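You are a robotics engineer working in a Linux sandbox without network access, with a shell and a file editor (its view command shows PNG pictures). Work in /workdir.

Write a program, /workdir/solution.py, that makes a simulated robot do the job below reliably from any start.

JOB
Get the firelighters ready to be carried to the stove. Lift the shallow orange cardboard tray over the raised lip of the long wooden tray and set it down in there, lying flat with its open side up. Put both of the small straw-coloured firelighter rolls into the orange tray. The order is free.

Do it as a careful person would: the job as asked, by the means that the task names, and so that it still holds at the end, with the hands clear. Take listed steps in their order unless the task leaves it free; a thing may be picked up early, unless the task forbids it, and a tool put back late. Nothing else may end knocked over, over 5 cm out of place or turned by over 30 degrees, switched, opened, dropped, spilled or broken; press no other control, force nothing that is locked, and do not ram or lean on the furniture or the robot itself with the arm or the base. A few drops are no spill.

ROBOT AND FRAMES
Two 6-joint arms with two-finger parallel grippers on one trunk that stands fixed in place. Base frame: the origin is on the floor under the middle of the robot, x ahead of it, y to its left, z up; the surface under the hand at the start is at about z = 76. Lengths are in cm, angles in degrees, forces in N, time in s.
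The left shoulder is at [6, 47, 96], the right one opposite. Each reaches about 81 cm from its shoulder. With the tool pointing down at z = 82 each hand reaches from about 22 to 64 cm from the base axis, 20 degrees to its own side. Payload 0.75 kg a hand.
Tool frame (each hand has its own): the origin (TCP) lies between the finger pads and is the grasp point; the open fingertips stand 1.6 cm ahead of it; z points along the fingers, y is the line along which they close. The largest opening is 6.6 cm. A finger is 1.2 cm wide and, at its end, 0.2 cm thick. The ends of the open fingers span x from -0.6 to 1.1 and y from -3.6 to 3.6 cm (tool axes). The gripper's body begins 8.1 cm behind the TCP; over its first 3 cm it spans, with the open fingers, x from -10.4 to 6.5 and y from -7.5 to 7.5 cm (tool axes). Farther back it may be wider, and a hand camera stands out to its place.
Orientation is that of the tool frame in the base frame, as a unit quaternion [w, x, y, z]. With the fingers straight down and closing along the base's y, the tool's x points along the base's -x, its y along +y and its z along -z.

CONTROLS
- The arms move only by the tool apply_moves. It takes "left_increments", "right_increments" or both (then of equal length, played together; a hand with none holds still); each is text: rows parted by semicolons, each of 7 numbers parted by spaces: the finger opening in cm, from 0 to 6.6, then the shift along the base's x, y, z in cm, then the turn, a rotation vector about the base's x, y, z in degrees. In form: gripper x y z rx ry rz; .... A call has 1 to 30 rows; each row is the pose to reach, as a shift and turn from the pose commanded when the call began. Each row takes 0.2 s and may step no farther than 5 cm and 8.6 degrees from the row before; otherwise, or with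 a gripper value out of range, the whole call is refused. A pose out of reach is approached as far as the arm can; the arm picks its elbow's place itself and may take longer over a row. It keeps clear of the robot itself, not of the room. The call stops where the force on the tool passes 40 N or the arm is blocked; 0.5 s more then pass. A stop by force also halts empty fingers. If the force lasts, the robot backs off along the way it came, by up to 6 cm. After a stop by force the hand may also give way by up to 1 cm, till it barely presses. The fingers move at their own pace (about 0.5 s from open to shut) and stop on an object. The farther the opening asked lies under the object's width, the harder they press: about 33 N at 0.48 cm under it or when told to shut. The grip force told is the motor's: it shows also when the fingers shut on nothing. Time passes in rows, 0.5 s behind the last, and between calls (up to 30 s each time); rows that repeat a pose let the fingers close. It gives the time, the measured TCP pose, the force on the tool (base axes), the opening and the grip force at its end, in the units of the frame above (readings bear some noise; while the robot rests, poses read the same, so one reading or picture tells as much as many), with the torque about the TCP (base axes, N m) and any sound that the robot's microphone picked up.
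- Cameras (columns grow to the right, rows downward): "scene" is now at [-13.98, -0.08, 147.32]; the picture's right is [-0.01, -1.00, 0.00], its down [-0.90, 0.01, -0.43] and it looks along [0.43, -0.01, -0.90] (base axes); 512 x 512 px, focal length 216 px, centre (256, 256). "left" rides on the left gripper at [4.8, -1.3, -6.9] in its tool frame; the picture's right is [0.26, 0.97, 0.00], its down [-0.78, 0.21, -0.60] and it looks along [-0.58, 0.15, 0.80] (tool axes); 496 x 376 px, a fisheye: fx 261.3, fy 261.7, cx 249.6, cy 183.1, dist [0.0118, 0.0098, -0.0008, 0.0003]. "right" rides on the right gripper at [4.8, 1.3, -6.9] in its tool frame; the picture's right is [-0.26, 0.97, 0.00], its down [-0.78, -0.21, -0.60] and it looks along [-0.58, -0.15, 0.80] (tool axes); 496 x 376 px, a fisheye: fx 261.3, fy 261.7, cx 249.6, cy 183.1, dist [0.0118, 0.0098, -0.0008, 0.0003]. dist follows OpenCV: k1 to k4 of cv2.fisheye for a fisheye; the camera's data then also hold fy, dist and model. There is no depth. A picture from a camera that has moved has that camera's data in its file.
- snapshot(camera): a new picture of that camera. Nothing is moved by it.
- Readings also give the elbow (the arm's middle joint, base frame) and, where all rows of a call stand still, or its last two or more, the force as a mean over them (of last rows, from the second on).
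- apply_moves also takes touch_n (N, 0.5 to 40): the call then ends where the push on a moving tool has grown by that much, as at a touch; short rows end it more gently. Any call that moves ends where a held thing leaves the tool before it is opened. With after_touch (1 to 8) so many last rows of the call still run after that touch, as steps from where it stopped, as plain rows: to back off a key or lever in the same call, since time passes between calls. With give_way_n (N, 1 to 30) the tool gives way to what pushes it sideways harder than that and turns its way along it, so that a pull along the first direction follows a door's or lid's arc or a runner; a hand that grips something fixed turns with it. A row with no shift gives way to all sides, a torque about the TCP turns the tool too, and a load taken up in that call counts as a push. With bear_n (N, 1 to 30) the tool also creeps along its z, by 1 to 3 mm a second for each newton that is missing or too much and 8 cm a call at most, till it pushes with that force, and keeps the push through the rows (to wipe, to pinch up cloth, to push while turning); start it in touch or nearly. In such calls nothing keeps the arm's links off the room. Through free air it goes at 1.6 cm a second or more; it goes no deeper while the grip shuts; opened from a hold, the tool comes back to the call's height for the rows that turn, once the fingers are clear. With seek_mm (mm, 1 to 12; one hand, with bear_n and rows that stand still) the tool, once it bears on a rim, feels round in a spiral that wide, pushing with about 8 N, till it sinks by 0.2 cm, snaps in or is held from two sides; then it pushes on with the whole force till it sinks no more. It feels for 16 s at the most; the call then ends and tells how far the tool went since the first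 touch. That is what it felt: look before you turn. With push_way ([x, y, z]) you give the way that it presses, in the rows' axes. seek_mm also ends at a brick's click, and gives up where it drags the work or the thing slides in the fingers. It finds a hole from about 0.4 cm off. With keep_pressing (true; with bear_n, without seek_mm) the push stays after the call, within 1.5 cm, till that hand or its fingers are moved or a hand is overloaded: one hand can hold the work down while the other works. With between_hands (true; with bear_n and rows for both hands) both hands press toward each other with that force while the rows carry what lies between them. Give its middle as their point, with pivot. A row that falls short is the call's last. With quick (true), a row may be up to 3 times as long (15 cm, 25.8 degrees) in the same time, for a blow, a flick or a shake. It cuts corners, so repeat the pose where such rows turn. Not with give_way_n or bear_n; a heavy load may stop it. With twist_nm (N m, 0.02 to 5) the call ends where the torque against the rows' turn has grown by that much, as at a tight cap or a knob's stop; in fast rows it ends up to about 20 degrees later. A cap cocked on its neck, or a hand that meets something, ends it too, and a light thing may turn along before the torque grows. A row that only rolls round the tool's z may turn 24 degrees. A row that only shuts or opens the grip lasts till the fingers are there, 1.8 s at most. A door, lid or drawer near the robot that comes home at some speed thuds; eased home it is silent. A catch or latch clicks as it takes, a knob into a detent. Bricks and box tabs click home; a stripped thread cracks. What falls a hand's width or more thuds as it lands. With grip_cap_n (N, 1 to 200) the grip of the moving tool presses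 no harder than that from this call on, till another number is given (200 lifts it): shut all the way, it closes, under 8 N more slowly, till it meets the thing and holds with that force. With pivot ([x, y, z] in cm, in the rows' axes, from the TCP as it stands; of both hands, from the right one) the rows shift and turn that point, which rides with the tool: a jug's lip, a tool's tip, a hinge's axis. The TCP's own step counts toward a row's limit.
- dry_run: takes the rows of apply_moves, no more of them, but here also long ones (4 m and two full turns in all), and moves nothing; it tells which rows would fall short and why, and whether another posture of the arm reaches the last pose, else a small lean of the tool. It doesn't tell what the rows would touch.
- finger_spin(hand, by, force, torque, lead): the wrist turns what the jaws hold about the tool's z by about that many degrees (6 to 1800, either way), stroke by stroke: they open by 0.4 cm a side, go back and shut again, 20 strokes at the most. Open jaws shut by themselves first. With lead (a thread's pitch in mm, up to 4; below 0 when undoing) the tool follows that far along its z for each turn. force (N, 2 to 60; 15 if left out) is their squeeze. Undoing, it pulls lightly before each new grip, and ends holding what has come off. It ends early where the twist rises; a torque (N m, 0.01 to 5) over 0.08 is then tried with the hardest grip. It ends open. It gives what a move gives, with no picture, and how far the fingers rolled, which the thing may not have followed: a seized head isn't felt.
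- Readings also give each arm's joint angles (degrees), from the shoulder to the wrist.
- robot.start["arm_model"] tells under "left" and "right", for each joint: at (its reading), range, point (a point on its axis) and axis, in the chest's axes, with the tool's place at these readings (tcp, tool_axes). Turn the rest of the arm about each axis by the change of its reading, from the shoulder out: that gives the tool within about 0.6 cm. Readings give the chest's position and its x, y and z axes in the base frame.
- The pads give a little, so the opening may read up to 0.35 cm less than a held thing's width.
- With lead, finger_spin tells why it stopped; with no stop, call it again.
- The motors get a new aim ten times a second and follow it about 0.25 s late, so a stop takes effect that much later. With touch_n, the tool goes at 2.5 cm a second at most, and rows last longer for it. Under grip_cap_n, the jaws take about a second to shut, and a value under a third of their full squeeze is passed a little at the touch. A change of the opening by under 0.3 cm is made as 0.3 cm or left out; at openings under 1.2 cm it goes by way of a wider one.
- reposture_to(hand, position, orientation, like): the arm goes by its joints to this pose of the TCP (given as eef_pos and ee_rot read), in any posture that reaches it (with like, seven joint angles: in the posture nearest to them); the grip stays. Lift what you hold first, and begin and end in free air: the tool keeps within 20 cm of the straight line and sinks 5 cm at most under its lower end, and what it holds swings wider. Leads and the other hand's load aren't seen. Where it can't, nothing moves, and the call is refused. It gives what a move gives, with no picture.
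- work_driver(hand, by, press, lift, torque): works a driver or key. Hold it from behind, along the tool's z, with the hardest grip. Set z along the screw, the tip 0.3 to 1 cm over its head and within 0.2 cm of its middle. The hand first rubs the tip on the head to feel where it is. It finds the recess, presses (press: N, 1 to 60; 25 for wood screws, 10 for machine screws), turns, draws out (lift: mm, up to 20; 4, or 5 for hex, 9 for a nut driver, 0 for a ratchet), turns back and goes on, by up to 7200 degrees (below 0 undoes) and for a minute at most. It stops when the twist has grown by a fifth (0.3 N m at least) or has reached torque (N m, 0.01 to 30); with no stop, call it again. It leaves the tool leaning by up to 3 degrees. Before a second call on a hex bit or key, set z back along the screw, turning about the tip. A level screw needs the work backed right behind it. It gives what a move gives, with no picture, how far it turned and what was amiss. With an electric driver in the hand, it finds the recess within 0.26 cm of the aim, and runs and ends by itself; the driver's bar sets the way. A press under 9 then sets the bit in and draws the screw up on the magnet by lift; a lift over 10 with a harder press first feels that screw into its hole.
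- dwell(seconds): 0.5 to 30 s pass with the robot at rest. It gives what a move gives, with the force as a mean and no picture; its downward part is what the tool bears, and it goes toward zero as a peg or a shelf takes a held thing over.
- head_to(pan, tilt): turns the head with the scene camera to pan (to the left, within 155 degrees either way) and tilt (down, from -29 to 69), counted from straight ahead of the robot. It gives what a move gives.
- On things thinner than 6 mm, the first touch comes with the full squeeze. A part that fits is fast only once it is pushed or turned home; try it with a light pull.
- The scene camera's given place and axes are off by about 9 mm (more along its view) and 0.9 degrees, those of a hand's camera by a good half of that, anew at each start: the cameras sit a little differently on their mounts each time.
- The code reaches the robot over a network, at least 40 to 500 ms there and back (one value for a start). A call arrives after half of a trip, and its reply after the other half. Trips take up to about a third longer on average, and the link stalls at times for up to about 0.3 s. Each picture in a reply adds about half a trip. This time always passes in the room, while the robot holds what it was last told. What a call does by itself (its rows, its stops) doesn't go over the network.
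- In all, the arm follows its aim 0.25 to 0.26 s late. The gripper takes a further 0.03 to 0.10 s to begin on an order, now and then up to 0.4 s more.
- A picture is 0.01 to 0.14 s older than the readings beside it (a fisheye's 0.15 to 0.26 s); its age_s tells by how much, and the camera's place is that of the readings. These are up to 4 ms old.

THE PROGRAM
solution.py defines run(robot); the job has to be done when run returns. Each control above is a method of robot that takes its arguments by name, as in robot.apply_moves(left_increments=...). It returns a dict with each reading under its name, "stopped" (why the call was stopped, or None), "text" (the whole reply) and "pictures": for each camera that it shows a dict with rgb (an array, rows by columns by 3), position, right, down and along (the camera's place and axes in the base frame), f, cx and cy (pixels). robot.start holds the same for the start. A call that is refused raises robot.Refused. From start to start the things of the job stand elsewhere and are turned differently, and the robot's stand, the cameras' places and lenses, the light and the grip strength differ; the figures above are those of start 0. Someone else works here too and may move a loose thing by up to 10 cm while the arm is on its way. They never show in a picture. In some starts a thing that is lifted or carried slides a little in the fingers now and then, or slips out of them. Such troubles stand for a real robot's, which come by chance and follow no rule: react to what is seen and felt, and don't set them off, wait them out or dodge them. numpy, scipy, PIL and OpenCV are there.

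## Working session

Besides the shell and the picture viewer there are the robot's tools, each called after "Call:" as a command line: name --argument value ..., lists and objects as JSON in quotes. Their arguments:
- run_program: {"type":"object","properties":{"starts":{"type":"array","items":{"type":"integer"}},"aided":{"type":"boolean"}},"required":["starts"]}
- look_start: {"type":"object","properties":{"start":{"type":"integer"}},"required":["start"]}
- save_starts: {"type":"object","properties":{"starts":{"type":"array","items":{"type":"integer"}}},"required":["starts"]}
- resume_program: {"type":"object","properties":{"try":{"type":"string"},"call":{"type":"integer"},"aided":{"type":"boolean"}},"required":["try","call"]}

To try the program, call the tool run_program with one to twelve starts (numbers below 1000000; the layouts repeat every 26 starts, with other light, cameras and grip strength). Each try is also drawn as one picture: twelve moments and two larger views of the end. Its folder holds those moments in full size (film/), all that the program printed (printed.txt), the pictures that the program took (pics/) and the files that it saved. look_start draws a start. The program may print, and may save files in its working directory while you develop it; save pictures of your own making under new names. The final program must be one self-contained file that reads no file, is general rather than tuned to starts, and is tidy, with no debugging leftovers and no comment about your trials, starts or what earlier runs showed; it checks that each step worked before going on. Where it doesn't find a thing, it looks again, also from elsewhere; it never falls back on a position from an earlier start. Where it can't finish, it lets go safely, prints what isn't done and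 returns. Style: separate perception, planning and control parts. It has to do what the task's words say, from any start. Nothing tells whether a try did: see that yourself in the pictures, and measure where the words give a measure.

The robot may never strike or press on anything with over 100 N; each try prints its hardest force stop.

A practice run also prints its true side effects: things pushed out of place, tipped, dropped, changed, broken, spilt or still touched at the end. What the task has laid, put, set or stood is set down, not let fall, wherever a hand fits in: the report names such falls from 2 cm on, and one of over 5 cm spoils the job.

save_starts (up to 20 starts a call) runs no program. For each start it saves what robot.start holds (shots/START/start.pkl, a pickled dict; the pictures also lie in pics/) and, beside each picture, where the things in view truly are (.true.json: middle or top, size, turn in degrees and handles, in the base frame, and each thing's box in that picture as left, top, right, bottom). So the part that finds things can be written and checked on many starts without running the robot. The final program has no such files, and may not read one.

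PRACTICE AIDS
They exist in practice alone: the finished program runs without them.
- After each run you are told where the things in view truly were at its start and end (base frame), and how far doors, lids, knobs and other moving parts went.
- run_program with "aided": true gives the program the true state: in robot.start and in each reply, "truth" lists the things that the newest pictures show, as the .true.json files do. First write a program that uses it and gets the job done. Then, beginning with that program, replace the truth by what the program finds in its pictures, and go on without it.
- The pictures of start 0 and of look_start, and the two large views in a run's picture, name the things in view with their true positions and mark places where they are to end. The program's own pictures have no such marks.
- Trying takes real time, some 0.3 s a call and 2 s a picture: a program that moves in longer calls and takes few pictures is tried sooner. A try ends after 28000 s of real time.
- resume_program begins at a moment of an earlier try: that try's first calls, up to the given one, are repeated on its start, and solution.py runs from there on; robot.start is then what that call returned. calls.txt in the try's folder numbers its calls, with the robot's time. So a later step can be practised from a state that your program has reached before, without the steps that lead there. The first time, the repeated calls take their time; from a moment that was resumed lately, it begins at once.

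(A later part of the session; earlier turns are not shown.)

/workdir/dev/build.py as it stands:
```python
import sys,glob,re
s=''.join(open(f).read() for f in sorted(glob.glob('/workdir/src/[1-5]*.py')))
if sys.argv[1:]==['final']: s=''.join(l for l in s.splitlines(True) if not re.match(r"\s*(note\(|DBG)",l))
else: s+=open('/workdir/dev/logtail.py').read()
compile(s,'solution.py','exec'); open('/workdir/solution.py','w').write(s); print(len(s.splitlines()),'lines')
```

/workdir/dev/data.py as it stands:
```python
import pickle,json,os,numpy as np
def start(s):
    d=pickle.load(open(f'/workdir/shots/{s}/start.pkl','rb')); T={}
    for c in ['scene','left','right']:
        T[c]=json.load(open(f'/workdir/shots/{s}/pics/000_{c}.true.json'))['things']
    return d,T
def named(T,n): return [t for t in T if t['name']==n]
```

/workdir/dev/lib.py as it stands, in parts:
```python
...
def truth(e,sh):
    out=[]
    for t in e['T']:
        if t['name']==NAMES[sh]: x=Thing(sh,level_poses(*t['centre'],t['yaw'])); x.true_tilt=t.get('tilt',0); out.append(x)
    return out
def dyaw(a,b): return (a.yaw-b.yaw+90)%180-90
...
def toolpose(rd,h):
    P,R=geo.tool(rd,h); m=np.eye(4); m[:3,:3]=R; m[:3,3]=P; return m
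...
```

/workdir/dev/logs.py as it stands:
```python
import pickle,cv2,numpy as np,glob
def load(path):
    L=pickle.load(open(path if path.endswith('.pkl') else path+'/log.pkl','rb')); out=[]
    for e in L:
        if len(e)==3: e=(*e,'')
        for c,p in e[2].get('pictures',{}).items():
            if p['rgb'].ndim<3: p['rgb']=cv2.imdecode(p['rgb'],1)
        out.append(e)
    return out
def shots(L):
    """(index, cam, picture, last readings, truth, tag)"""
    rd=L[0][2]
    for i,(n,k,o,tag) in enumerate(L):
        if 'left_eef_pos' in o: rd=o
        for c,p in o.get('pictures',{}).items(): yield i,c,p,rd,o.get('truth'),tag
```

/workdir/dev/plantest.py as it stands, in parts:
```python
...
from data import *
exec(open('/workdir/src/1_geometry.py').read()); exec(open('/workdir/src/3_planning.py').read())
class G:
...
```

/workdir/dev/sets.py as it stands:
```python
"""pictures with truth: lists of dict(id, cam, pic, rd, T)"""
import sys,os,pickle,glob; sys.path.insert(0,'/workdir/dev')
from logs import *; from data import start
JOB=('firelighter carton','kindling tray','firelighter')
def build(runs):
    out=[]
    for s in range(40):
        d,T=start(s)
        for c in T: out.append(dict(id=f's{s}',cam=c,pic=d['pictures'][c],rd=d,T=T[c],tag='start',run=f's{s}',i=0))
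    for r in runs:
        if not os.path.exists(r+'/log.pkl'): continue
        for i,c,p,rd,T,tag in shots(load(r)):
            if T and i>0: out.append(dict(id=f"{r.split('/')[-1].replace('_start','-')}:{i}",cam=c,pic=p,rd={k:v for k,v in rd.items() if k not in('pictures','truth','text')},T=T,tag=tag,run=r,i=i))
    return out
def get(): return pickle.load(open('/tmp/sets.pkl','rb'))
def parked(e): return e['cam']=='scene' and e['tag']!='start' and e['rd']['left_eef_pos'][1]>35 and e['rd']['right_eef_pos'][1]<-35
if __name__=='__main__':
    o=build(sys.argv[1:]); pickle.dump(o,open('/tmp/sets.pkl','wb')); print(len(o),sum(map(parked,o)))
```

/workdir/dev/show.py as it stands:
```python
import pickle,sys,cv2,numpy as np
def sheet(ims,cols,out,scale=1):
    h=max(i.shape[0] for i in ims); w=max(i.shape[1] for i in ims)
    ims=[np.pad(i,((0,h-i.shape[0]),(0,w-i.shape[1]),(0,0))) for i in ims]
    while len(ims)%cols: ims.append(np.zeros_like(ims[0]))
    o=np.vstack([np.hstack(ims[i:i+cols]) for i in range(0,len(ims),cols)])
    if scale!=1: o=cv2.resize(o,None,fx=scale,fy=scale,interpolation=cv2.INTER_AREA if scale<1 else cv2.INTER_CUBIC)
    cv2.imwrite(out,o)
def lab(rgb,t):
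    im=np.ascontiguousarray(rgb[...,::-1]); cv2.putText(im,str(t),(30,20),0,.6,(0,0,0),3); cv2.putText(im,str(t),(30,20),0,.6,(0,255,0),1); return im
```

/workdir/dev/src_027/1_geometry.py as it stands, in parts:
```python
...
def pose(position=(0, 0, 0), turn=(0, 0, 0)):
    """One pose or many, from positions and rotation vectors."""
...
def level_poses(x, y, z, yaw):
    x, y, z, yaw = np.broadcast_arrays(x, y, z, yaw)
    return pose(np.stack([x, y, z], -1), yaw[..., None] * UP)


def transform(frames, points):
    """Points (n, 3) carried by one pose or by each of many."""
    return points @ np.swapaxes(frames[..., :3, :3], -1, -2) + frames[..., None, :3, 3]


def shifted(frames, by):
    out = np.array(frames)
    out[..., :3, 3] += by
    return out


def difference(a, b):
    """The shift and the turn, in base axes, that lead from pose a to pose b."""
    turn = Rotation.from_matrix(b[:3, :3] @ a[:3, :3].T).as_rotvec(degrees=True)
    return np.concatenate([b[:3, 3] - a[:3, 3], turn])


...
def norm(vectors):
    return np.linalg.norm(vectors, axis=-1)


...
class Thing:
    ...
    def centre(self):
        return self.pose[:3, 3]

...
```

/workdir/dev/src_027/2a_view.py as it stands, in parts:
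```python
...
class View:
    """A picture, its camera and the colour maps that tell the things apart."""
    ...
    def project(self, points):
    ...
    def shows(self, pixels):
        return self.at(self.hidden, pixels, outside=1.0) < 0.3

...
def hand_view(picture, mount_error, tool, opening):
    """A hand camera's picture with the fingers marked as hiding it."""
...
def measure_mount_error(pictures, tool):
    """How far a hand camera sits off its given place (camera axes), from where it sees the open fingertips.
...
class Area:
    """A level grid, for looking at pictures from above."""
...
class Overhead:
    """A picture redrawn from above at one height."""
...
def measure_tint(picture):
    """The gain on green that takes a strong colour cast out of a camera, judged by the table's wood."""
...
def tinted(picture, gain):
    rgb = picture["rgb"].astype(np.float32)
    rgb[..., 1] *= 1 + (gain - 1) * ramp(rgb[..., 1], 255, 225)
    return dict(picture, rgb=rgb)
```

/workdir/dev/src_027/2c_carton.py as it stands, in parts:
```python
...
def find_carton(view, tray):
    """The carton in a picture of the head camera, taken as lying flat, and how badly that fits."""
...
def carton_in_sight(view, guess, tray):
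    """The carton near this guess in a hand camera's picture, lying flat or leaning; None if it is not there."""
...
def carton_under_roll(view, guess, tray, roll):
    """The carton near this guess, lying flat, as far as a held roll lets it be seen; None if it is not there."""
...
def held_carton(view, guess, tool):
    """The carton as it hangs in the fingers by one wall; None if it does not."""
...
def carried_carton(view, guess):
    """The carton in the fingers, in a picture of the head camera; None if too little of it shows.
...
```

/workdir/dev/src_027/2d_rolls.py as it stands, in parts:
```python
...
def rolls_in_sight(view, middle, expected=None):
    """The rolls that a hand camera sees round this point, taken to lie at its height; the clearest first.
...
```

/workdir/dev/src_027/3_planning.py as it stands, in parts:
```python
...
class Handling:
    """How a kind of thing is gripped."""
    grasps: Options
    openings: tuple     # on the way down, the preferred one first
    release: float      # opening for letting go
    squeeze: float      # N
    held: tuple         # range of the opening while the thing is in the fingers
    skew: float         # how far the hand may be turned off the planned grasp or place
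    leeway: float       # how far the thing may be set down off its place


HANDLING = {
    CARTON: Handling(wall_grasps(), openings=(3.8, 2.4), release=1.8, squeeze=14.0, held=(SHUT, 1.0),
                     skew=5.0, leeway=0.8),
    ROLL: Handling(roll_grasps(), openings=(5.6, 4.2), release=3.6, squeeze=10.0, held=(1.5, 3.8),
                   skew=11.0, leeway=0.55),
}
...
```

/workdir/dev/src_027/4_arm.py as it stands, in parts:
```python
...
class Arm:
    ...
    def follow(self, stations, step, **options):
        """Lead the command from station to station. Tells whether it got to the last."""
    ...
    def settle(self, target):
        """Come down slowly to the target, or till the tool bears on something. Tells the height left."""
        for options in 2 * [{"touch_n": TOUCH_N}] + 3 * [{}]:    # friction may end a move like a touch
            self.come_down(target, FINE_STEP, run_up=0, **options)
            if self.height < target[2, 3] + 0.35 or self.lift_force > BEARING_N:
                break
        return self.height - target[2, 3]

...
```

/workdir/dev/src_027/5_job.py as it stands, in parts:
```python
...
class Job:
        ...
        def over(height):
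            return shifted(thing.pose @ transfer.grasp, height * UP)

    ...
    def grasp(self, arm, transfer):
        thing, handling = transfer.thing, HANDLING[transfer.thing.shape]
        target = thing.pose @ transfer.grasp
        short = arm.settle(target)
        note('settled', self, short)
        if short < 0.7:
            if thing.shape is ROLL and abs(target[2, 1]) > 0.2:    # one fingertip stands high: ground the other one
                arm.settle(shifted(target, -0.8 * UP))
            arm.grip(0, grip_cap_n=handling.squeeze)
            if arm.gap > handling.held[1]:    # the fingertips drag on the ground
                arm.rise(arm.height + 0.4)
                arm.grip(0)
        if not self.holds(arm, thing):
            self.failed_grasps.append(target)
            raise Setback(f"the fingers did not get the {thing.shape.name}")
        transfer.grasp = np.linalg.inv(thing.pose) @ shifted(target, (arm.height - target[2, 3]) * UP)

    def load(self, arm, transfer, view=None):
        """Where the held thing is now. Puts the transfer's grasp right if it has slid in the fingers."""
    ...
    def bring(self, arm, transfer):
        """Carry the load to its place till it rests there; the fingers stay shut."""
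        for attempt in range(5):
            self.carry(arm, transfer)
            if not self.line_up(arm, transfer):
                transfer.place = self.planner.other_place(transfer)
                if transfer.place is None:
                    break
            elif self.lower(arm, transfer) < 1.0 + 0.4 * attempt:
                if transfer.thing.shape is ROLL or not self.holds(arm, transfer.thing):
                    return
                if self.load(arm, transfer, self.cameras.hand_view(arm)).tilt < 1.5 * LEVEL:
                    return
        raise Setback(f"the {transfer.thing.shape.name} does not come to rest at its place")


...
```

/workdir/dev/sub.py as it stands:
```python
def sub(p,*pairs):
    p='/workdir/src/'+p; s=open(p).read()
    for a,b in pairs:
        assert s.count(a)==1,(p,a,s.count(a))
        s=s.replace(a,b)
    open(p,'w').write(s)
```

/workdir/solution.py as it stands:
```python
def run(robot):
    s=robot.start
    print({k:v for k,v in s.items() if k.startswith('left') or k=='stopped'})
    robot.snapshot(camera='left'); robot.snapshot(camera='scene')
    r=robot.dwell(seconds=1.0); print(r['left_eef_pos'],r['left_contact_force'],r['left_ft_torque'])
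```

Call:
resume_program --try "027_start85" --call 68 --aided true

```text
start 85: the program ran to its end; ended at 136 s after 3 calls; force stops 0; side effects: none; picture: runs/029_start85/film.png
truly, at the start (base frame, cm): firelighter carton middle [45.4, -13.2, 77.0], turned -169.0 degrees; kindling tray middle [43.0, 9.0, 78.5], turned 90.0 degrees; firelighter middle [22.6, -4.7, 77.3], turned 154.0 degrees; firelighter middle [23.8, 10.8, 77.3], turned 48.0 degrees; photo slide middle [50.0, -23.5, 76.1], turned -90.0 degrees; photo slide middle [50.0, -30.0, 76.1], turned -89.0 degrees; photo slide middle [57.0, -23.5, 76.1], turned -92.0 degrees; photo slide middle [57.0, -30.0, 76.1], turned -87.0 degrees; battery tester button middle [52.0, 28.0, 78.4], slid to -0.0 (shut 0.0, open 0.2); money jar lid middle [59.9, -42.0, 89.8], turned to -0.0 degrees (shut 0.0, open 110.0); slide viewer switch middle [66.9, -7.5, 84.9], turned to -0.0 degrees (shut 0.0, open 24.0); slide viewer middle [64.3, -10.0, 80.2], turned 90.0 degrees; battery tester middle [54.0, 30.0, 77.3], turned -90.0 degrees; counting money jar middle [60.5, -42.0, 83.0], turned -90.0 degrees; rechargeable battery middle [61.0, 22.0, 76.7], turned 180.0 degrees; coin middle [49.0, -51.0, 76.1], turned -30.0 degrees
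truly, at the end (base frame, cm): firelighter carton middle [42.2, 8.0, 77.8], turned 89.0 degrees; kindling tray middle [43.0, 9.0, 78.5], turned 90.0 degrees; firelighter middle [22.6, -4.7, 77.3], turned 154.0 degrees; firelighter middle [41.8, 4.4, 78.5], turned 179.0 degrees; photo slide middle [50.0, -23.5, 76.1], turned -90.0 degrees; photo slide middle [50.0, -30.0, 76.1], turned -89.0 degrees; photo slide middle [57.0, -23.5, 76.1], turned -92.0 degrees; money jar lid middle [59.9, -42.0, 89.8], turned to -0.0 degrees (shut 0.0, open 110.0); coin middle [49.0, -51.0, 76.1], turned -30.0 degrees; photo slide middle [57.0, -30.0, 76.1], turned -87.0 degrees; slide viewer middle [64.3, -10.0, 80.2], turned 90.0 degrees; coin middle [49.5, -54.6, 76.1], turned -30.0 degrees; money jar zero button middle [63.0, -42.0, 90.9], slid to -0.0 (shut 0.0, open 0.2); tin of metal polish middle [31.0, -69.0, 77.1], turned -90.0 degrees; coin middle [53.0, -51.0, 76.1], turned -30.0 degrees; coin middle [48.5, -58.2, 76.1], turned -30.0 degrees
truly, parts that move: battery tester button slides from 0 (shut) to 2 (open) mm: -0 at the start, -0 to -0 on the way, -0 at the end; money jar lid turns from 0 (shut) to 110 (open) degrees: -0 at the start, -0 to -0 on the way, -0 at the end; slide viewer switch turns from 0 (shut) to 24 (open) degrees: -0 at the start, -0 to -0 on the way, -0 at the end; lantern crank turns from 0 (shut) to 360 (open) degrees: 0 at the start, 0 to 0 on the way, 0 at the end; nutcracker lever turns from 0 (shut) to 61 (open) degrees: -0 at the start, -0 to -0 on the way, -0 at the end; money jar zero button slides from 0 (shut) to 2 (open) mm: -0 at the start, -0 to -0 on the way, -0 at the end
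{'stopped': None, 'left_eef_pos': [24.0, -6.51, 79.15], 'left_ee_rot': [-0.089, 0.216, 0.963, -0.133], 'left_contact_force': [2.4, -5.4, 14.0], 'left_mean force': [2.92, -6.08, 13.57], 'left_ft_torque': [0.93, 0.0, -0.14], 'left_finger_gap': 5.62, 'left_grip_force': 0.7, 'left_joint angles': [65.3, 50.2, 0.0, 64.5, 20.1, 60.8, 30.8], 'left_elbow': [17.19, 22.6, 110.62], "left joints allow a turn about the tool's z of": [200.0, -140.0]}
[24.01, -6.5, 79.15] [1.1, -3.0, 13.3] [0.88, 0.01, -0.12]
```

Call:
resume_program --try "027_start85" --call 88 --aided true

```text
start 85: the program ran to its end; ended at 184 s after 3 calls; force stops 0; side effects: none; picture: runs/030_start85/film.png
truly, at the start (base frame, cm): firelighter carton middle [45.4, -13.2, 77.0], turned -169.0 degrees; kindling tray middle [43.0, 9.0, 78.5], turned 90.0 degrees; firelighter middle [22.6, -4.7, 77.3], turned 154.0 degrees; firelighter middle [23.8, 10.8, 77.3], turned 48.0 degrees; photo slide middle [50.0, -23.5, 76.1], turned -90.0 degrees; photo slide middle [50.0, -30.0, 76.1], turned -89.0 degrees; photo slide middle [57.0, -23.5, 76.1], turned -92.0 degrees; photo slide middle [57.0, -30.0, 76.1], turned -87.0 degrees; battery tester button middle [52.0, 28.0, 78.4], slid to -0.0 (shut 0.0, open 0.2); money jar lid middle [59.9, -42.0, 89.8], turned to -0.0 degrees (shut 0.0, open 110.0); slide viewer switch middle [66.9, -7.5, 84.9], turned to -0.0 degrees (shut 0.0, open 24.0); slide viewer middle [64.3, -10.0, 80.2], turned 90.0 degrees; battery tester middle [54.0, 30.0, 77.3], turned -90.0 degrees; counting money jar middle [60.5, -42.0, 83.0], turned -90.0 degrees; rechargeable battery middle [61.0, 22.0, 76.7], turned 180.0 degrees; coin middle [49.0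, -51.0, 76.1], turned -30.0 degrees
truly, at the end (base frame, cm): firelighter carton middle [42.2, 8.0, 77.8], turned 89.0 degrees; kindling tray middle [43.0, 9.0, 78.5], turned 90.0 degrees; firelighter middle [22.6, -4.7, 77.3], turned 154.0 degrees; firelighter middle [41.8, 4.4, 78.5], turned 179.0 degrees; photo slide middle [50.0, -23.5, 76.1], turned -90.0 degrees; photo slide middle [50.0, -30.0, 76.1], turned -89.0 degrees; photo slide middle [57.0, -23.5, 76.1], turned -92.0 degrees; money jar lid middle [59.9, -42.0, 89.8], turned to -0.0 degrees (shut 0.0, open 110.0); coin middle [49.0, -51.0, 76.1], turned -30.0 degrees; coin middle [49.5, -54.6, 76.1], turned -30.0 degrees; slide viewer middle [64.3, -10.0, 80.2], turned 90.0 degrees; photo slide middle [57.0, -30.0, 76.1], turned -87.0 degrees; money jar zero button middle [63.0, -42.0, 90.9], slid to -0.0 (shut 0.0, open 0.2); tin of metal polish middle [31.0, -69.0, 77.1], turned -90.0 degrees; coin middle [53.0, -51.0, 76.1], turned -30.0 degrees; coin middle [48.5, -58.2, 76.1], turned -30.0 degrees
truly, parts that move: battery tester button slides from 0 (shut) to 2 (open) mm: -0 at the start, -0 to -0 on the way, -0 at the end; money jar lid turns from 0 (shut) to 110 (open) degrees: -0 at the start, -0 to -0 on the way, -0 at the end; slide viewer switch turns from 0 (shut) to 24 (open) degrees: -0 at the start, -0 to -0 on the way, -0 at the end; money jar zero button slides from 0 (shut) to 2 (open) mm: -0 at the start, -0 to -0 on the way, -0 at the end; lantern crank turns from 0 (shut) to 360 (open) degrees: 0 at the start, 0 to 0 on the way, 0 at the end; nutcracker lever turns from 0 (shut) to 61 (open) degrees: -0 at the start, -0 to -0 on the way, -0 at the end
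{'stopped': "stopped in row 4 (left hand): the force on the tool changed by as much as was asked; the commanded pose now lies on the row's line, as far along as the tool got", 'left_eef_pos': [23.7, -6.37, 79.36], 'left_ee_rot': [-0.157, 0.238, 0.952, -0.111], 'left_contact_force': [-3.3, 5.6, 0.1], 'left_ft_torque': [-0.24, -0.2, 0.09], 'left_finger_gap': 4.3, 'left_grip_force': 0.0, 'left_joint angles': [63.9, 55.8, 0.0, 54.0, 23.2, 73.7, 28.5], 'left_elbow': [18.41, 21.7, 108.01], "left joints allow a turn about the tool's z of": [200.0, -140.0]}
[23.69, -6.36, 79.38] [-5.6, 11.9, -0.6] [-0.27, -0.16, 0.07]
```

Call:
resume_program --try "027_start85" --call 92 --aided true

```text
start 85: the program ran to its end; ended at 189 s after 3 calls; force stops 1, the hardest at 40 N; side effects: none; picture: runs/031_start85/film.png
truly, at the start (base frame, cm): firelighter carton middle [45.4, -13.2, 77.0], turned -169.0 degrees; kindling tray middle [43.0, 9.0, 78.5], turned 90.0 degrees; firelighter middle [22.6, -4.7, 77.3], turned 154.0 degrees; firelighter middle [23.8, 10.8, 77.3], turned 48.0 degrees; photo slide middle [50.0, -23.5, 76.1], turned -90.0 degrees; photo slide middle [50.0, -30.0, 76.1], turned -89.0 degrees; photo slide middle [57.0, -23.5, 76.1], turned -92.0 degrees; photo slide middle [57.0, -30.0, 76.1], turned -87.0 degrees; battery tester button middle [52.0, 28.0, 78.4], slid to -0.0 (shut 0.0, open 0.2); money jar lid middle [59.9, -42.0, 89.8], turned to -0.0 degrees (shut 0.0, open 110.0); slide viewer switch middle [66.9, -7.5, 84.9], turned to -0.0 degrees (shut 0.0, open 24.0); slide viewer middle [64.3, -10.0, 80.2], turned 90.0 degrees; battery tester middle [54.0, 30.0, 77.3], turned -90.0 degrees; counting money jar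 middle [60.5, -42.0, 83.0], turned -90.0 degrees; rechargeable battery middle [61.0, 22.0, 76.7], turned 180.0 degrees; coin middle [49.0, -51.0, 76.1], turned -30.0 degrees
truly, at the end (base frame, cm): firelighter carton middle [42.2, 8.0, 77.8], turned 89.0 degrees; kindling tray middle [43.0, 9.0, 78.5], turned 90.0 degrees; firelighter middle [22.6, -4.7, 77.3], turned 154.0 degrees; firelighter middle [41.8, 4.4, 78.5], turned 179.0 degrees; photo slide middle [50.0, -23.5, 76.1], turned -90.0 degrees; photo slide middle [50.0, -30.0, 76.1], turned -89.0 degrees; photo slide middle [57.0, -23.5, 76.1], turned -92.0 degrees; money jar lid middle [59.9, -42.0, 89.8], turned to -0.0 degrees (shut 0.0, open 110.0); coin middle [49.0, -51.0, 76.1], turned -30.0 degrees; photo slide middle [57.0, -30.0, 76.1], turned -87.0 degrees; slide viewer middle [64.3, -10.0, 80.2], turned 90.0 degrees; coin middle [49.5, -54.6, 76.1], turned -30.0 degrees; money jar zero button middle [63.0, -42.0, 90.9], slid to -0.0 (shut 0.0, open 0.2); tin of metal polish middle [31.0, -69.0, 77.1], turned -90.0 degrees; coin middle [53.0, -51.0, 76.1], turned -30.0 degrees; coin middle [48.5, -58.2, 76.1], turned -30.0 degrees
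truly, parts that move: battery tester button slides from 0 (shut) to 2 (open) mm: -0 at the start, -0 to -0 on the way, -0 at the end; money jar lid turns from 0 (shut) to 110 (open) degrees: -0 at the start, -0 to -0 on the way, -0 at the end; slide viewer switch turns from 0 (shut) to 24 (open) degrees: -0 at the start, -0 to -0 on the way, -0 at the end; money jar zero button slides from 0 (shut) to 2 (open) mm: -0 at the start, -0 to -0 on the way, -0 at the end
{'stopped': "stopped in row 3 (left hand): the force on the tool changed by as much as was asked; the commanded pose now lies on the row's line, as far along as the tool got", 'left_eef_pos': [23.8, -6.74, 79.17], 'left_ee_rot': [-0.156, 0.244, 0.95, -0.119], 'left_contact_force': [0.1, -1.5, -0.4], 'left_ft_torque': [-0.19, -0.28, 0.08], 'left_finger_gap': 4.24, 'left_grip_force': 0.0, 'left_joint angles': [63.9, 56.4, 0.0, 53.2, 23.6, 73.3, 27.6], 'left_elbow': [18.41, 21.6, 107.71], "left joints allow a turn about the tool's z of": [200.0, -140.0]}
[23.89, -6.66, 79.09] [3.4, -6.4, -1.4] [-0.11, -0.02, 0.0]
```

```bash
cd /workdir && python dev/build.py final && python - <<'E'
import sys,glob; sys.path.insert(0,'dev')
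from show import *
import cv2
ims=[]
for r in ('029','030','031'):
    fs=sorted(glob.glob(f'runs/{r}_start85/pics/*.png')); print(fs)
    l=[f for f in fs if 'left' in f][-1]; s=[f for f in fs if 'scene' in f][-1]
    ims.append(lab(cv2.imread(l)[...,::-1].copy(),r))
    ims.append(cv2.resize(cv2.imread(s)[...,::-1][205:318,190:339],(496,376),interpolation=cv2.INTER_CUBIC))
sheet(ims,2,'v/a.png',1)
E
```

```text
1830 lines
['runs/029_start85/pics/090_left.png', 'runs/029_start85/pics/091_scene.png']
['runs/030_start85/pics/117_left.png', 'runs/030_start85/pics/118_scene.png']
['runs/031_start85/pics/122_left.png', 'runs/031_start85/pics/123_scene.png']
```

View /workdir/v/a.png

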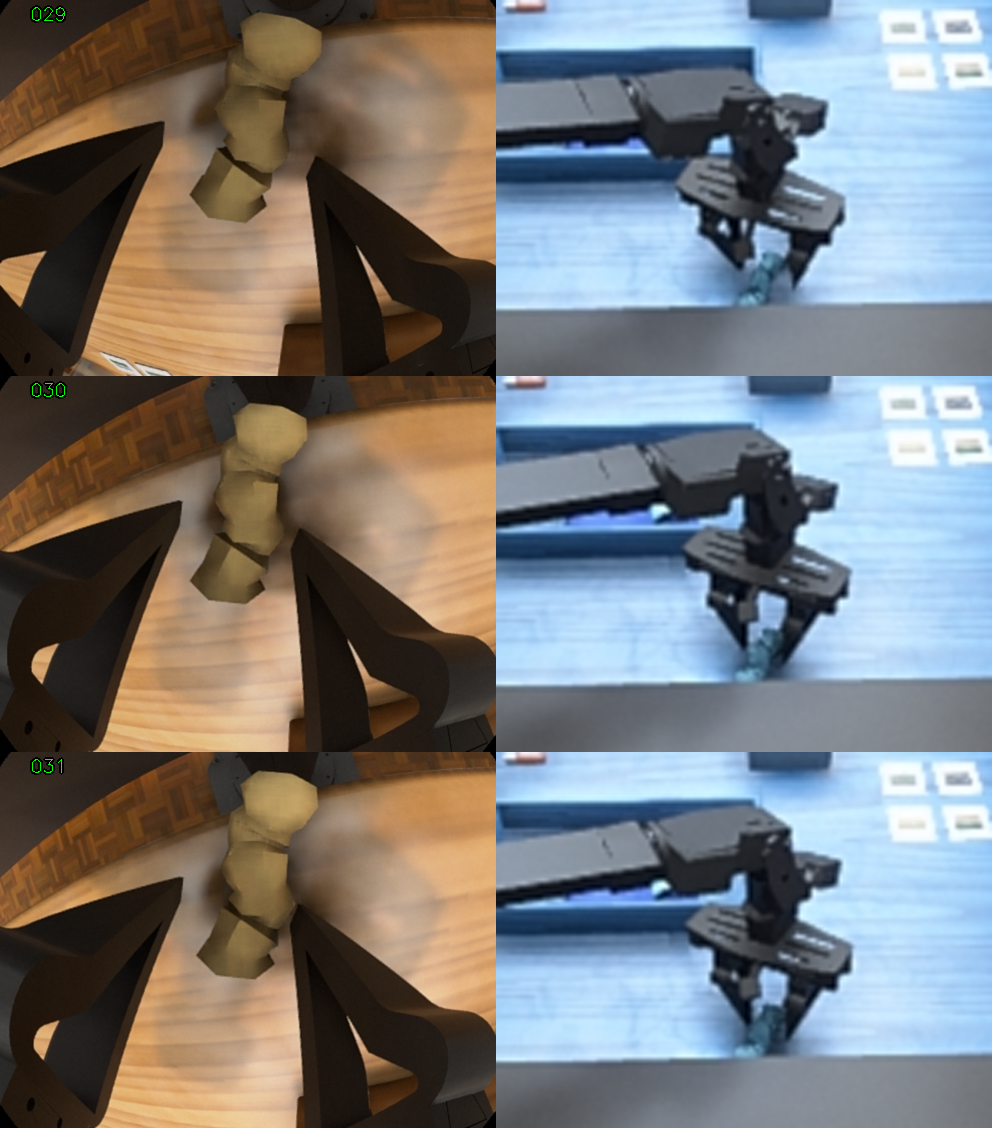

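```bash
cd /workdir && python - <<'E'
import pickle,glob,numpy as np
S={'settled':[], 'lowered':[]}
for f in sorted(glob.glob('runs/*/notes.pkl')):
    if int(f.split('/')[1][:3])<10: continue
    th=None
    for i,k,d in pickle.load(open(f,'rb')):
        if k=='plan': th=d['thing']
        if k in S: S[k].append((f.split('/')[1],i,th,d['v']))
for k in S:
    for th in ('orange tray','firelighter roll'):
        v=np.array([x[3] for x in S[k] if x[2]==th]); print(k,th,len(v),np.percentile(v,[0,10,50,90,97,100]))
        print('   ',[(x[0],x[1],x[3]) for x in S[k] if x[2]==th and x[3]>0.6])
E
```

```text
settled orange tray 67 [-0.5 -0.2  0.   0.1  0.3  0.3]
    []
settled firelighter roll 98 [-0.4 -0.2  0.   0.1  0.4  0.7]
    [('010_start4', 92, 0.7)]
lowered orange tray 71 [0.   0.1  0.2  0.4  1.59 3.2 ]
    [('010_start32', 26, 3.2), ('010_start32', 38, 2.7), ('015_start40', 52, 1.0), ('015_start40', 67, 1.6), ('015_start40', 79, 1.5)]
lowered firelighter roll 100 [-0.1    0.1    0.2    0.5    2.112  2.5  ]
    [('015_start34', 80, 0.7), ('018_start1011', 63, 1.0), ('018_start1011', 69, 0.8), ('028_start85', 35, 2.5), ('028_start85', 44, 2.5), ('028_start85', 51, 2.0), ('028_start85', 62, 2.5), ('028_start85', 70, 2.1)]
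```

Call:
save_starts --starts '[84,2000,2001,2002,2003,2004,2005,2006,2007,2008,2009,2010,2011,2012,2013,2014,2015,2016,2017,2018]'

```text
shots/84: start.pkl, pics/000_scene.true.json, pics/000_right.true.json, pics/000_left.true.json
shots/2000: start.pkl, pics/000_scene.true.json, pics/000_right.true.json, pics/000_left.true.json
shots/2001: start.pkl, pics/000_scene.true.json, pics/000_right.true.json, pics/000_left.true.json
shots/2002: start.pkl, pics/000_scene.true.json, pics/000_right.true.json, pics/000_left.true.json
shots/2003: start.pkl, pics/000_scene.true.json, pics/000_right.true.json, pics/000_left.true.json
shots/2004: start.pkl, pics/000_scene.true.json, pics/000_right.true.json, pics/000_left.true.json
shots/2005: start.pkl, pics/000_scene.true.json, pics/000_right.true.json, pics/000_left.true.json
shots/2006: start.pkl, pics/000_scene.true.json, pics/000_right.true.json, pics/000_left.true.json
shots/2007: start.pkl, pics/000_scene.true.json, pics/000_right.true.json, pics/000_left.true.json
shots/2008: start.pkl, pics/000_scene.true.json, pics/000_right.true.json, pics/000_left.true.json
shots/2009: start.pkl, pics/000_scene.true.json, pics/000_right.true.json, pics/000_left.true.json
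shots/2010: start.pkl, pics/000_scene.true.json, pics/000_right.true.json, pics/000_left.true.json
shots/2011: start.pkl, pics/000_scene.true.json, pics/000_right.true.json, pics/000_left.true.json
shots/2012: start.pkl, pics/000_scene.true.json, pics/000_right.true.json, pics/000_left.true.json
shots/2013: start.pkl, pics/000_scene.true.json, pics/000_right.true.json, pics/000_left.true.json
shots/2014: start.pkl, pics/000_scene.true.json, pics/000_right.true.json, pics/000_left.true.json
shots/2015: start.pkl, pics/000_scene.true.json, pics/000_right.true.json, pics/000_left.true.json
shots/2016: start.pkl, pics/000_scene.true.json, pics/000_right.true.json, pics/000_left.true.json
shots/2017: start.pkl, pics/000_scene.true.json, pics/000_right.true.json, pics/000_left.true.json
shots/2018: start.pkl, pics/000_scene.true.json, pics/000_right.true.json, pics/000_left.true.json
```

```bash
cd /workdir && PYTHONPATH=dev python - <<'E'
from sub import sub
sub('5_job.py',("""        if short < 0.7:
            if thing.shape is ROLL and abs(target[2, 1]) > 0.2:    # one fingertip stands high: ground the other one
                arm.settle(shifted(target, -0.8 * UP))
""","""        if short < handling.shortfall:
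            banked = abs(target[2, 1]) > 0.2
            if banked and short < 0.35 and arm.lift_force < BEARING_N:    # one fingertip stands high: ground the other
                arm.follow([shifted(arm.command, -0.6 * UP)], FINE_STEP)
"""),("< 1.0 + 0.4 * attempt","< 1.0 + 0.2 * attempt"))
sub('3_planning.py',("""    leeway: float       # how far the thing may be set down off its place
""","""    leeway: float       # how far the thing may be set down off its place
    shortfall: float    # a hand that stops higher than this over its grasp has landed on something
"""),("skew=5.0, leeway=0.8)","skew=5.0, leeway=0.8, shortfall=0.8)"),("skew=11.0, leeway=0.55)","skew=11.0, leeway=0.55, shortfall=1.2)"))
E
cat > dev/t_expo.py <<'E'
from lib import *
from data import start
import os
rows=[]
for s in sorted(map(int,os.listdir('/workdir/shots'))):
    d,T=start(s); r=[s]
    for c in ('scene','left','right'):
        v=View(d['pictures'][c]); top=Overhead(v,Area(WORK_MIDDLE,(14,25),0.5))
        g=top.map(v.rgb[...,1])[top.seen]; r+=[np.median(g),np.mean(g>250)]
        C=truth(dict(T=T[c]),CARTON); val=[np.nan]*2
        if C:
            px=v.project(transform(C[0].pose,Area(np.array([0,0,-.8]),(3,2.5),0.5).points)); ok=v.shows(px)
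            if ok.mean()>.6: val=[np.median(v.at(v.rgb[...,1],px)[ok]),np.median(v.at(v.redness,px)[ok])]
        r+=val
    rows.append(r)
R=np.array(rows)
for k,c in enumerate(('scene','left','right')):
    print(c,'table G, burnt share, carton G, carton redness'); o=np.argsort(-R[:,1+4*k]-100*R[:,2+4*k])[:9]; print(R[o][:,[0,1+4*k,2+4*k,3+4*k,4+4*k]]); print('pct',np.nanpercentile(R[:,1+4*k:5+4*k],[0,10,50,90],axis=0).T)
E
cd dev && python t_expo.py
```

```text
scene table G, burnt share, carton G, carton redness
[[  84.    252.54    0.53  220.54    0.46]
 [  39.    252.33    0.52  190.14    0.54]
 [1005.    239.63    0.39  197.5     0.61]
 [1001.    238.18    0.37  183.71    0.65]
 [  32.    227.13    0.36  190.03    0.6 ]
 [2004.    233.8     0.27  178.68    0.64]
 [   4.    232.78    0.24  183.08    0.64]
 [  71.    221.97    0.33  167.2     0.67]
 [1000.    230.33    0.22  180.94    0.66]]
pct [[157.98 174.75 204.62 229.99]
 [  0.     0.     0.01   0.22]
 [120.08 134.65 152.97 178.68]
 [  0.46   0.63   0.67   0.69]]
left table G, burnt share, carton G, carton redness
[[1018.    233.23    0.36  206.81    0.57]
 [1007.    232.92    0.32   73.26    0.42]
 [  32.    228.57    0.29  207.76    0.52]
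 [  15.    223.16    0.24  198.28    0.47]
 [2014.    217.39    0.26  201.36    0.56]
 [2002.    219.37    0.21  189.65    0.6 ]
 [   4.    209.7     0.23   42.92    0.58]
 [1009.    205.6     0.24  193.      0.58]
 [  14.    205.24    0.21  177.6     0.67]]
pct [[122.8  151.68 176.32 209.98]
 [  0.     0.     0.01   0.21]
 [ 35.39  44.11 146.04 178.76]
 [  0.42   0.51   0.66   0.68]]
right table G, burnt share, carton G, carton redness
[[1005.    252.09    0.52  231.25    0.34]
 [2004.    241.16    0.46  199.46    0.54]
 [  19.    217.52    0.37   74.48    0.53]
 [  11.    214.61    0.24  169.88    0.66]
 [  35.    211.9     0.24  159.56    0.6 ]
 [   1.    203.33    0.23  170.83    0.61]
 [  84.    198.28    0.26  192.17    0.58]
 [2014.    203.58    0.18  184.48    0.61]
 [2010.    199.31    0.2   172.27    0.67]]
pct [[112.63 141.48 173.43 202.2 ]
 [  0.     0.     0.01   0.19]
 [ 46.9  125.15 149.7  170.54]
 [  0.34   0.61   0.67   0.7 ]]
```

```bash
cd /workdir && ls -la /tmp/sets.pkl /tmp/trays.pkl; nproc; ls runs | tr '\n' ' '; cat dev/t_share.py dev/t_under.py dev/t_held.py | head -90
```

```text
-rw-r--r-- 1 agent agent 1087557687 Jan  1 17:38 /tmp/sets.pkl
-rw-r--r-- 1 agent agent      15645 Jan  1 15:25 /tmp/trays.pkl
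2
003_start0 004_start1 005_start0 005_start3 005_start6 005_start7 006_start10 006_start11 006_start12 006_start2 006_start4 006_start5 006_start8 006_start9 007_start3 008_start0 008_start19 008_start4 008_start9 009_start10 009_start14 009_start15 009_start27 009_start32 009_start35 009_start7 010_start1 010_start10 010_start2 010_start32 010_start4 010_start9 011_start13 011_start16 011_start17 011_start18 011_start2 011_start20 011_start21 011_start22 012_start16 012_start23 012_start24 012_start25 012_start26 012_start28 012_start29 012_start30 013_start29 014_start29 015_start29 015_start31 015_start33 015_start34 015_start36 015_start37 015_start38 015_start39 015_start40 015_start41 015_start42 015_start43 016_start44 016_start45 016_start46 016_start47 016_start48 016_start49 016_start50 016_start51 016_start52 016_start53 016_start54 016_start55 018_start1003 018_start1011 018_start1013 018_start1018 018_start1019 018_start45 018_start46 018_start51 019_start56 019_start57 019_start58 019_start59 019_start60 019_start61 019_start62 019_start63 019_start64 019_start65 019_start66 019_start67 020_start68 020_start69 020_start70 020_start71 020_start72 020_start73 020_start74 020_start75 020_start76 020_start77 020_start78 020_start79 022_start68 022_start71 022_start80 022_start81 023_start68 024_start68 025_start68 026_start68 027_start82 027_start83 027_start84 027_start85 027_start86 027_start87 027_start88 027_start89 027_start90 027_start91 027_start92 027_start94 028_start85 029_start85 030_start85 031_start85 from t_cast import *
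from logs import load,shots
from multiprocessing import Pool
def one(r):
    out=[]
    try: L=load(r)
    except Exception: return out
    for i,c,p,rd,T,tag in shots(L):
        if c=='scene' or not T or not ('inspect' in tag or 'come_over' in tag or 'sight' in tag) or 'sight_place' in tag or rd[c+'_finger_gap']<2.3: continue
        e=dict(T=T,rd=rd,cam=c,pic=p); ca=truth(e,CARTON)
        if not ca: continue
        if 'come_over' in tag and (rd[c+'_finger_gap']>4.0 and rd[c+'_finger_gap']<6.2 or norm((toolpose(rd,c)[:3,3]-ca[0].centre)[:2])>11 or min([norm((toolpose(rd,c)[:3,3]-x.centre)[:2]) for x in truth(e,ROLL)]+[99])<4): continue
        ca=ca[0]; v=hand_view(p,np.zeros(3),toolpose(rd,c),rd[c+'_finger_gap'])
        tr=truth(e,TRAY) or [Thing(TRAY,pose((200,0,78.5)))]
        DBG['share']=np.nan; seen=carton_in_sight(v,ca,tr[0])
        out.append((round(float(DBG['share']),2),r[14:],i,c,tag[-24:],seen and round(seen.tilt),ca.true_tilt,[round(float(x),1) for x in DBG.get('sight',[])]))
    return out
if __name__=='__main__':
    cv2.setNumThreads(1)
    r='/workdir/runs/020_start68/pics/'; tr=Thing(TRAY,level_poses(42.6,15,78.5,92)); g=Thing(CARTON,level_poses(39.4,-14.9,77,-62))
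    for i in (8,10,13):
        DBG['share']=np.nan; s=carton_in_sight(View(pic(r+f'{i:03d}_right.png')),g,tr); print(i,s and s.centre,DBG['sight'],DBG['share'])
        g=s or g
    with Pool(2) as p: O=sum(p.map(one,sorted(glob.glob('/workdir/runs/0*'))),[])
    print(len(O),sum(np.isnan(o[0]) for o in O)); O=sorted(o for o in O if not np.isnan(o[0])); print(np.percentile([o[0] for o in O],[1,5,25,50]))
    for o in O[:16]: print(o)
    print('tilted')
    for o in O:
        if o[5] and o[5]>LEVEL: print(o)
from lib import *
import lib,pickle
D=get(); ims=[]; rng=np.random.default_rng(0); rows=[]
for e in D:
    if e['cam']=='scene' or e['rd'][e['cam']+'_grip_force']<3 or e['rd'][e['cam']+'_finger_gap']<1.5 or not truth(e,CARTON) or not truth(e,TRAY) or not truth(e,ROLL): continue
    tp=toolpose(e['rd'],e['cam']); t=truth(e,CARTON)[0]; tr=truth(e,TRAY)[0]
    if norm((tp[:3,3]-t.centre)[:2])>7: continue
    r=min(truth(e,ROLL),key=lambda r:norm(r.centre-tp[:3,3])); ax=tp[:3,0]*(1,1,0); ax/=norm(ax)
    c=transform(tp,np.array([[.25,0,.8]]))[0]; c+=ax*((r.centre-c)@ax); roll=Thing(ROLL,level_poses(*c,np.degrees(np.arctan2(ax[1],ax[0]))))
    v=view(D,e); g=Thing(CARTON,shifted(t.pose,[*rng.normal(0,1,2),0])); s=e['id']+' z%.0f'%tp[2,3]; res=[]
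    for sh,ro in((.1,roll),):
        lib.SHARE=sh; DBG['sight']=[99,0,0]; c=carton_under_roll(v,g,tr,ro); res.append(DBG['sight'][0])
        s+=' | %s %s'%(DBG['sight'][:2],None if c is None else np.round((c.centre-t.centre)[:2],1))
    rows.append(res)
    if max(res)>3 or e['id'][:6]=='010-2:':
        print(s.replace('np.float64',''))
        edge=OrangeEdge(v,g,5.,tr,held_roll=roll); im=dim(v,e['id'])
        if c is not None: outline(im,v,c,(255,0,0))
        for p in v.project(v.eye+edge.rays*50): cv2.circle(im,tuple(np.round(p).astype(int)),2,(0,255,0),-1)
        ims.append(im)
print(len(rows),np.percentile(rows,[50,90,100],0).T); sheet(ims[-16:],4,'/workdir/v/a.png',.75)
from lib import *
D=get(); ims=[]; last=None
for e in D:
    if e['cam']=='scene' or e['tag']=='start': continue
    tp=toolpose(e['rd'],e['cam']); gap=e['rd'][e['cam']+'_finger_gap']; T=truth(e,CARTON)
    if not T: continue
    T=T[0]
    if e['rd'][e['cam']+'_grip_force']<3 or gap>1.2:
        last=np.linalg.inv(tp)@T.pose; continue
    # prior: as planned, wall between the fingers
    g=Thing(CARTON,tp@last); tip=transform(tp,FINGERTIP[None])[0]
    G=HANDLING[CARTON].grasps.poses; k=np.argmin([norm(difference(g.pose@x,tp)*[1,1,1,.1,.1,.1]) for x in G]); g=Thing(CARTON,tp@np.linalg.inv(G[k]))
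    v=view(D,e); t0=time.time(); edge=OrangeEdge(v,g,3.0); im=dim(v,e['id']); outline(im,v,g,(255,0,0))
    if len(edge.rays)>25:
        c,cost=edge.fit(g,np.array([2,.15,.6,8,12,4]),frame=tp@pose(FINGERTIP-(0,0,.6))); outline(im,v,c,(0,255,0))
        print(e['id'],len(edge.rays),'cost %.1f agree %.2f'%(cost,edge.agreement(c)),'tilt %.0f true %.0f'%(c.tilt,T.true_tilt),'d',c.centre-T.centre,'dyaw %.1f'%dyaw(c,T),'prior',g.centre-T.centre)
        for p in v.project(v.eye+edge.rays): cv2.circle(im,tuple(np.round(p).astype(int)),1,(0,255,255),-1)
    else: print(e['id'],'few')
    ims.append(im)
sheet(ims[::3][:20],5,'../v/b.png',.6)
```

```bash
cd /workdir && cat > dev/t_over.py <<'E'
"""detectors on pictures brightened to a given table level"""
from lib import *
from logs import load,shots
from data import start
from multiprocessing import Pool
import pickle,os
def level(p):
    v=View(p); top=Overhead(v,Area(WORK_MIDDLE,(14,25),0.5)); return np.median(top.map(v.rgb[...,2])[top.seen])
def gather(r):
    try: L=load(r)
    except Exception: return []
    if len(L)<30 or L[0][2]['time_s']>1: return []
    lv={c:level(p) for c,p in L[0][2]['pictures'].items()}; tint={c:measure_tint(p) for c,p in L[0][2]['pictures'].items()}; out=[]; mo={}
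    for i,c,p,rd,T,tag in shots(L):
        e=dict(T=T,rd=rd,cam=c,pic=p)
        if i==0 or not T or not truth(e,CARTON): continue
        ca=truth(e,CARTON)[0]; tr=(truth(e,TRAY) or [Thing(TRAY,pose((200,0,78.5)))])[0]; rolls=truth(e,ROLL); kind=None
        if c=='scene':
            if 'survey' in tag and truth(e,TRAY): kind='survey_in' if ca.centre[2]>77.4 else 'survey'
            elif 'sight_place' in tag and ca.centre[2]>80: kind='carried'
            tool=gap=None
        else:
            tool,gap=toolpose(rd,c),rd[c+'_finger_gap']; held=rd[c+'_grip_force']>3
            if c not in mo and gap>6.4: mo[c]=measure_mount_error([L[0][2]['pictures'][c],p],tool)
            near=min([norm((tool[:3,3]-x.centre)[:2]) for x in rolls]+[99])
            if held and gap<1.2: kind='held'
            elif held and norm((tool[:3,3]-ca.centre)[:2])<7: kind='under'
            elif held: pass
            elif 'inspect' in tag: kind='inspect'
            elif 'come_over' in tag and near<4.5 and gap>4: kind='roll'
            elif 'come_over' in tag and norm((tool[:3,3]-ca.centre)[:2])<11: kind='over'
        if kind and ca.true_tilt<8 or kind=='held':
            out.append(dict(id=f"{r[14:].replace('_start','-')}:{i}",kind=kind,pic=dict(p,rgb=cv2.imencode('.png',p['rgb'])[1]),level=lv[c],tint=tint[c],tool=tool,gap=gap,mount=mo.get(c),carton=ca.pose,tilt=ca.true_tilt,tray=tr.pose,rolls=[x.pose for x in rolls]))
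    return out
def bright(e,target):
    rgb=cv2.imdecode(e['pic']['rgb'],1).astype(np.float32)*max(target/e['level'],1)
    p=tinted(dict(e['pic'],rgb=np.round(rgb.clip(0,255))),e['tint'])
    return View(p) if e['tool'] is None else hand_view(p,np.zeros(3) if e['mount'] is None else e['mount'],e['tool'],e['gap'])
def test(e,target):
    v=bright(e,target); ca,tr=Thing(CARTON,e['carton']),Thing(TRAY,e['tray']); rolls=[Thing(ROLL,x) for x in e['rolls']]; k=e['kind']; tp=e['tool']
    if k.startswith('survey'):
        c,m=find_carton(v,tr); return None if m>60 else c
    if k=='carried': return carried_carton(v,ca)
    if k in('inspect','over'): return carton_in_sight(v,ca,tr)
    if k=='held':
        G=HANDLING[CARTON].grasps.poses; j=np.argmin([norm(difference(ca.pose@x,tp)*[1,1,1,.1,.1,.1]) for x in G[::1]]); return held_carton(v,Thing(CARTON,tp@np.linalg.inv(G[j])),tp)
    r=min(rolls,key=lambda r:norm(r.centre-tp[:3,3]),default=None)
    if r is None: return None
    if k=='under':
        ax=tp[:3,0]*(1,1,0); ax/=norm(ax); c=transform(tp,np.array([[.25,0,.8]]))[0]; c+=ax*((r.centre-c)@ax)
        return carton_under_roll(v,ca,tr,Thing(ROLL,level_poses(*c,np.degrees(np.arctan2(ax[1],ax[0])))))
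    if k=='roll': return min([x for x in rolls_in_sight(v,r.centre,r) if norm(x.centre-r.centre)<4],key=lambda x:norm(x.centre-r.centre),default=None)
def job(a):
    e,targets=a; R=[test(e,t) for t in targets]; return [None if x is None else x.pose for x in R]
def cases(): return pickle.load(open('/tmp/over.pkl','rb'))
if __name__=='__main__':
    cv2.setNumThreads(1)
    if not os.path.exists('/tmp/over.pkl'):
        for s,c in((84,'scene'),(39,'scene'),(1005,'scene'),(1005,'right'),(2004,'right'),(1018,'left'),(0,'scene'),(0,'left')): print(s,c,level(start(s)[0]['pictures'][c]))
        with Pool(2) as p: pickle.dump(sum(p.map(gather,[r for r in sorted(glob.glob('/workdir/runs/0*')) if r[14:17]>='009']),[]),open('/tmp/over.pkl','wb'))
        sys.exit()
    C=cases(); targets=[0,*map(int,sys.argv[1].split(','))]; n=int(sys.argv[2])
    for kind in sys.argv[3:]:
        S=[e for e in C if e['kind']==kind]; S=S[::max(1,len(S)//n)]; t0=time.time()
        with Pool(2) as p: R=p.map(job,[(e,targets) for e in S])
        print(kind,len(S),'base none',sum(r[0] is None for r in R),'%.0f s'%(time.time()-t0))
        for j,t in enumerate(targets[1:],1):
            P=[(e['id'],r[0],r[j]) for e,r in zip(S,R) if r[0] is not None]; sh=ROLL if kind=='roll' else CARTON
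            d=[(i,norm((a-b)[:2,3]),abs(dyaw(Thing(sh,a),Thing(sh,b))),abs(Thing(sh,a).tilt-Thing(sh,b).tilt)) for i,a,b in P if b is not None]
            bad=[x[0] for x in d if x[1]>1 or x[2]>8 or x[3]>9]
            print('  ',t,'none',len(P)-len(d),[i for i,a,b in P if b is None][:5],'bad',len(bad),bad[:5],'p90',np.percentile([x[1:] for x in d],90,axis=0))
E
cd dev && time python t_over.py && python - <<'E'
import pickle,collections
print(collections.Counter(e['kind'] for e in pickle.load(open('/tmp/over.pkl','rb'))))
E
```

```text
84 scene 207.0934
39 scene 192.48807
1005 scene 199.42212
1005 right 190.88806
2004 right 171.87964
1018 left 185.20734
0 scene 161.59248
0 left 130.5585
Counter({'held': 314, 'roll': 201, 'survey_in': 194, 'under': 184, 'over': 156, 'inspect': 144, 'carried': 126, 'survey': 87})
real	0m16.519s
user	0m25.646s
sys	0m3.552s
```

```bash
cd /workdir/dev && export OMP_NUM_THREADS=1 OPENBLAS_NUM_THREADS=1 && time python t_over.py 190,207,220 40 survey survey_in carried && time python t_over.py 175,192,205 50 over inspect held under roll
```

```text
survey 44 base none 0 7 s
   190 none 3 ['010-9:4', '012-26:25', '012-30:4'] bad 0 [] p90 [0.17 0.84 0.04]
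   207 none 13 ['010-32:4', '010-9:4', '011-21:4', '011-22:4', '012-23:4'] bad 0 [] p90 [0.19 0.98 0.04]
   220 none 18 ['010-1:4', '010-32:4', '010-9:4', '011-22:4', '012-23:4'] bad 2 ['011-21:4', '011-21:8'] p90 [0.38 1.81 0.04]
survey_in 49 base none 0 9 s
   190 none 1 ['018-1011:51'] bad 1 ['015-42:112'] p90 [0.45 1.9  0.04]
   207 none 4 ['012-30:66', '015-42:112', '018-1011:51', '018-45:65'] bad 2 ['010-9:88', '012-28:88'] p90 [0.53 2.97 0.04]
   220 none 8 ['012-30:66', '015-29:70', '015-34:48', '015-42:112', '018-1011:51'] bad 4 ['010-9:88', '011-2:52', '011-22:27', '015-41:56'] p90 [0.8  3.12 0.04]
carried 42 base none 0 6 s
   190 none 0 [] bad 0 [] p90 [0.43 0.   0.  ]
   207 none 1 ['011-21:30'] bad 1 ['018-46:39'] p90 [0.6 0.  0. ]
   220 none 2 ['011-21:30', '018-1011:20'] bad 1 ['018-46:39'] p90 [0.5 0.  0. ]
over 52 base none 0 9 s
   175 none 4 ['010-9:11', '011-13:28', '012-24:6', '015-42:6'] bad 0 [] p90 [0.32 0.83 1.81]
   192 none 12 ['010-2:30', '010-4:40', '010-9:11', '011-13:28', '012-24:6'] bad 0 [] p90 [0.45 1.22 2.19]
   205 none 18 ['010-1:7', '010-2:30', '010-4:29', '010-4:40', '010-9:11'] bad 0 [] p90 [0.41 1.66 2.53]
inspect 72 base none 0 10 s
   175 none 2 ['012-29:45', '015-29:24'] bad 0 [] p90 [0.23 0.43 1.82]
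   192 none 2 ['012-29:45', '015-29:24'] bad 0 [] p90 [0.22 0.89 1.89]
   205 none 3 ['012-29:45', '015-29:24', '018-45:81'] bad 0 [] p90 [0.26 1.05 2.12]
held 53 base none 0 8 s
   175 none 0 [] bad 2 ['015-40:69', '015-42:21'] p90 [0.34 2.31 6.23]
   192 none 0 [] bad 3 ['015-40:50', '015-40:69', '015-42:21'] p90 [0.44 2.44 6.08]
   205 none 0 [] bad 5 ['015-40:50', '015-40:69', '015-42:21', '015-43:14', '018-1011:16'] p90 [0.47 1.87 7.05]
under 62 base none 0 5 s
   175 none 0 [] bad 0 [] p90 [0.28 1.17 1.43]
   192 none 0 [] bad 0 [] p90 [0.31 1.14 2.04]
   205 none 0 [] bad 0 [] p90 [0.34 1.17 1.93]
roll 51 base none 0 18 s
   175 none 8 ['010-1:37', '010-2:56', '015-33:39', '018-1003:51', '018-1013:68'] bad 8 ['011-17:76', '011-2:57', '012-23:35', '012-25:53', '015-40:90'] p90 [1.   9.74 0.  ]
   192 none 12 ['010-1:37', '010-2:56', '010-32:59', '011-2:57', '012-26:56'] bad 12 ['010-9:95', '011-13:66', '011-17:76', '012-23:35', '012-24:53'] p90 [ 1.34 14.45  0.  ]
   205 none 21 ['010-1:37', '010-2:56', '010-32:59', '010-32:103', '011-2:57'] bad 11 ['010-9:56', '010-9:95', '011-13:66', '011-18:33', '011-2:95'] p90 [ 1.73 11.26  0.  ]
real	0m23.991s
user	0m40.910s
sys	0m0.947s

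real	0m51.813s
user	1m34.843s
sys	0m1.519s
```

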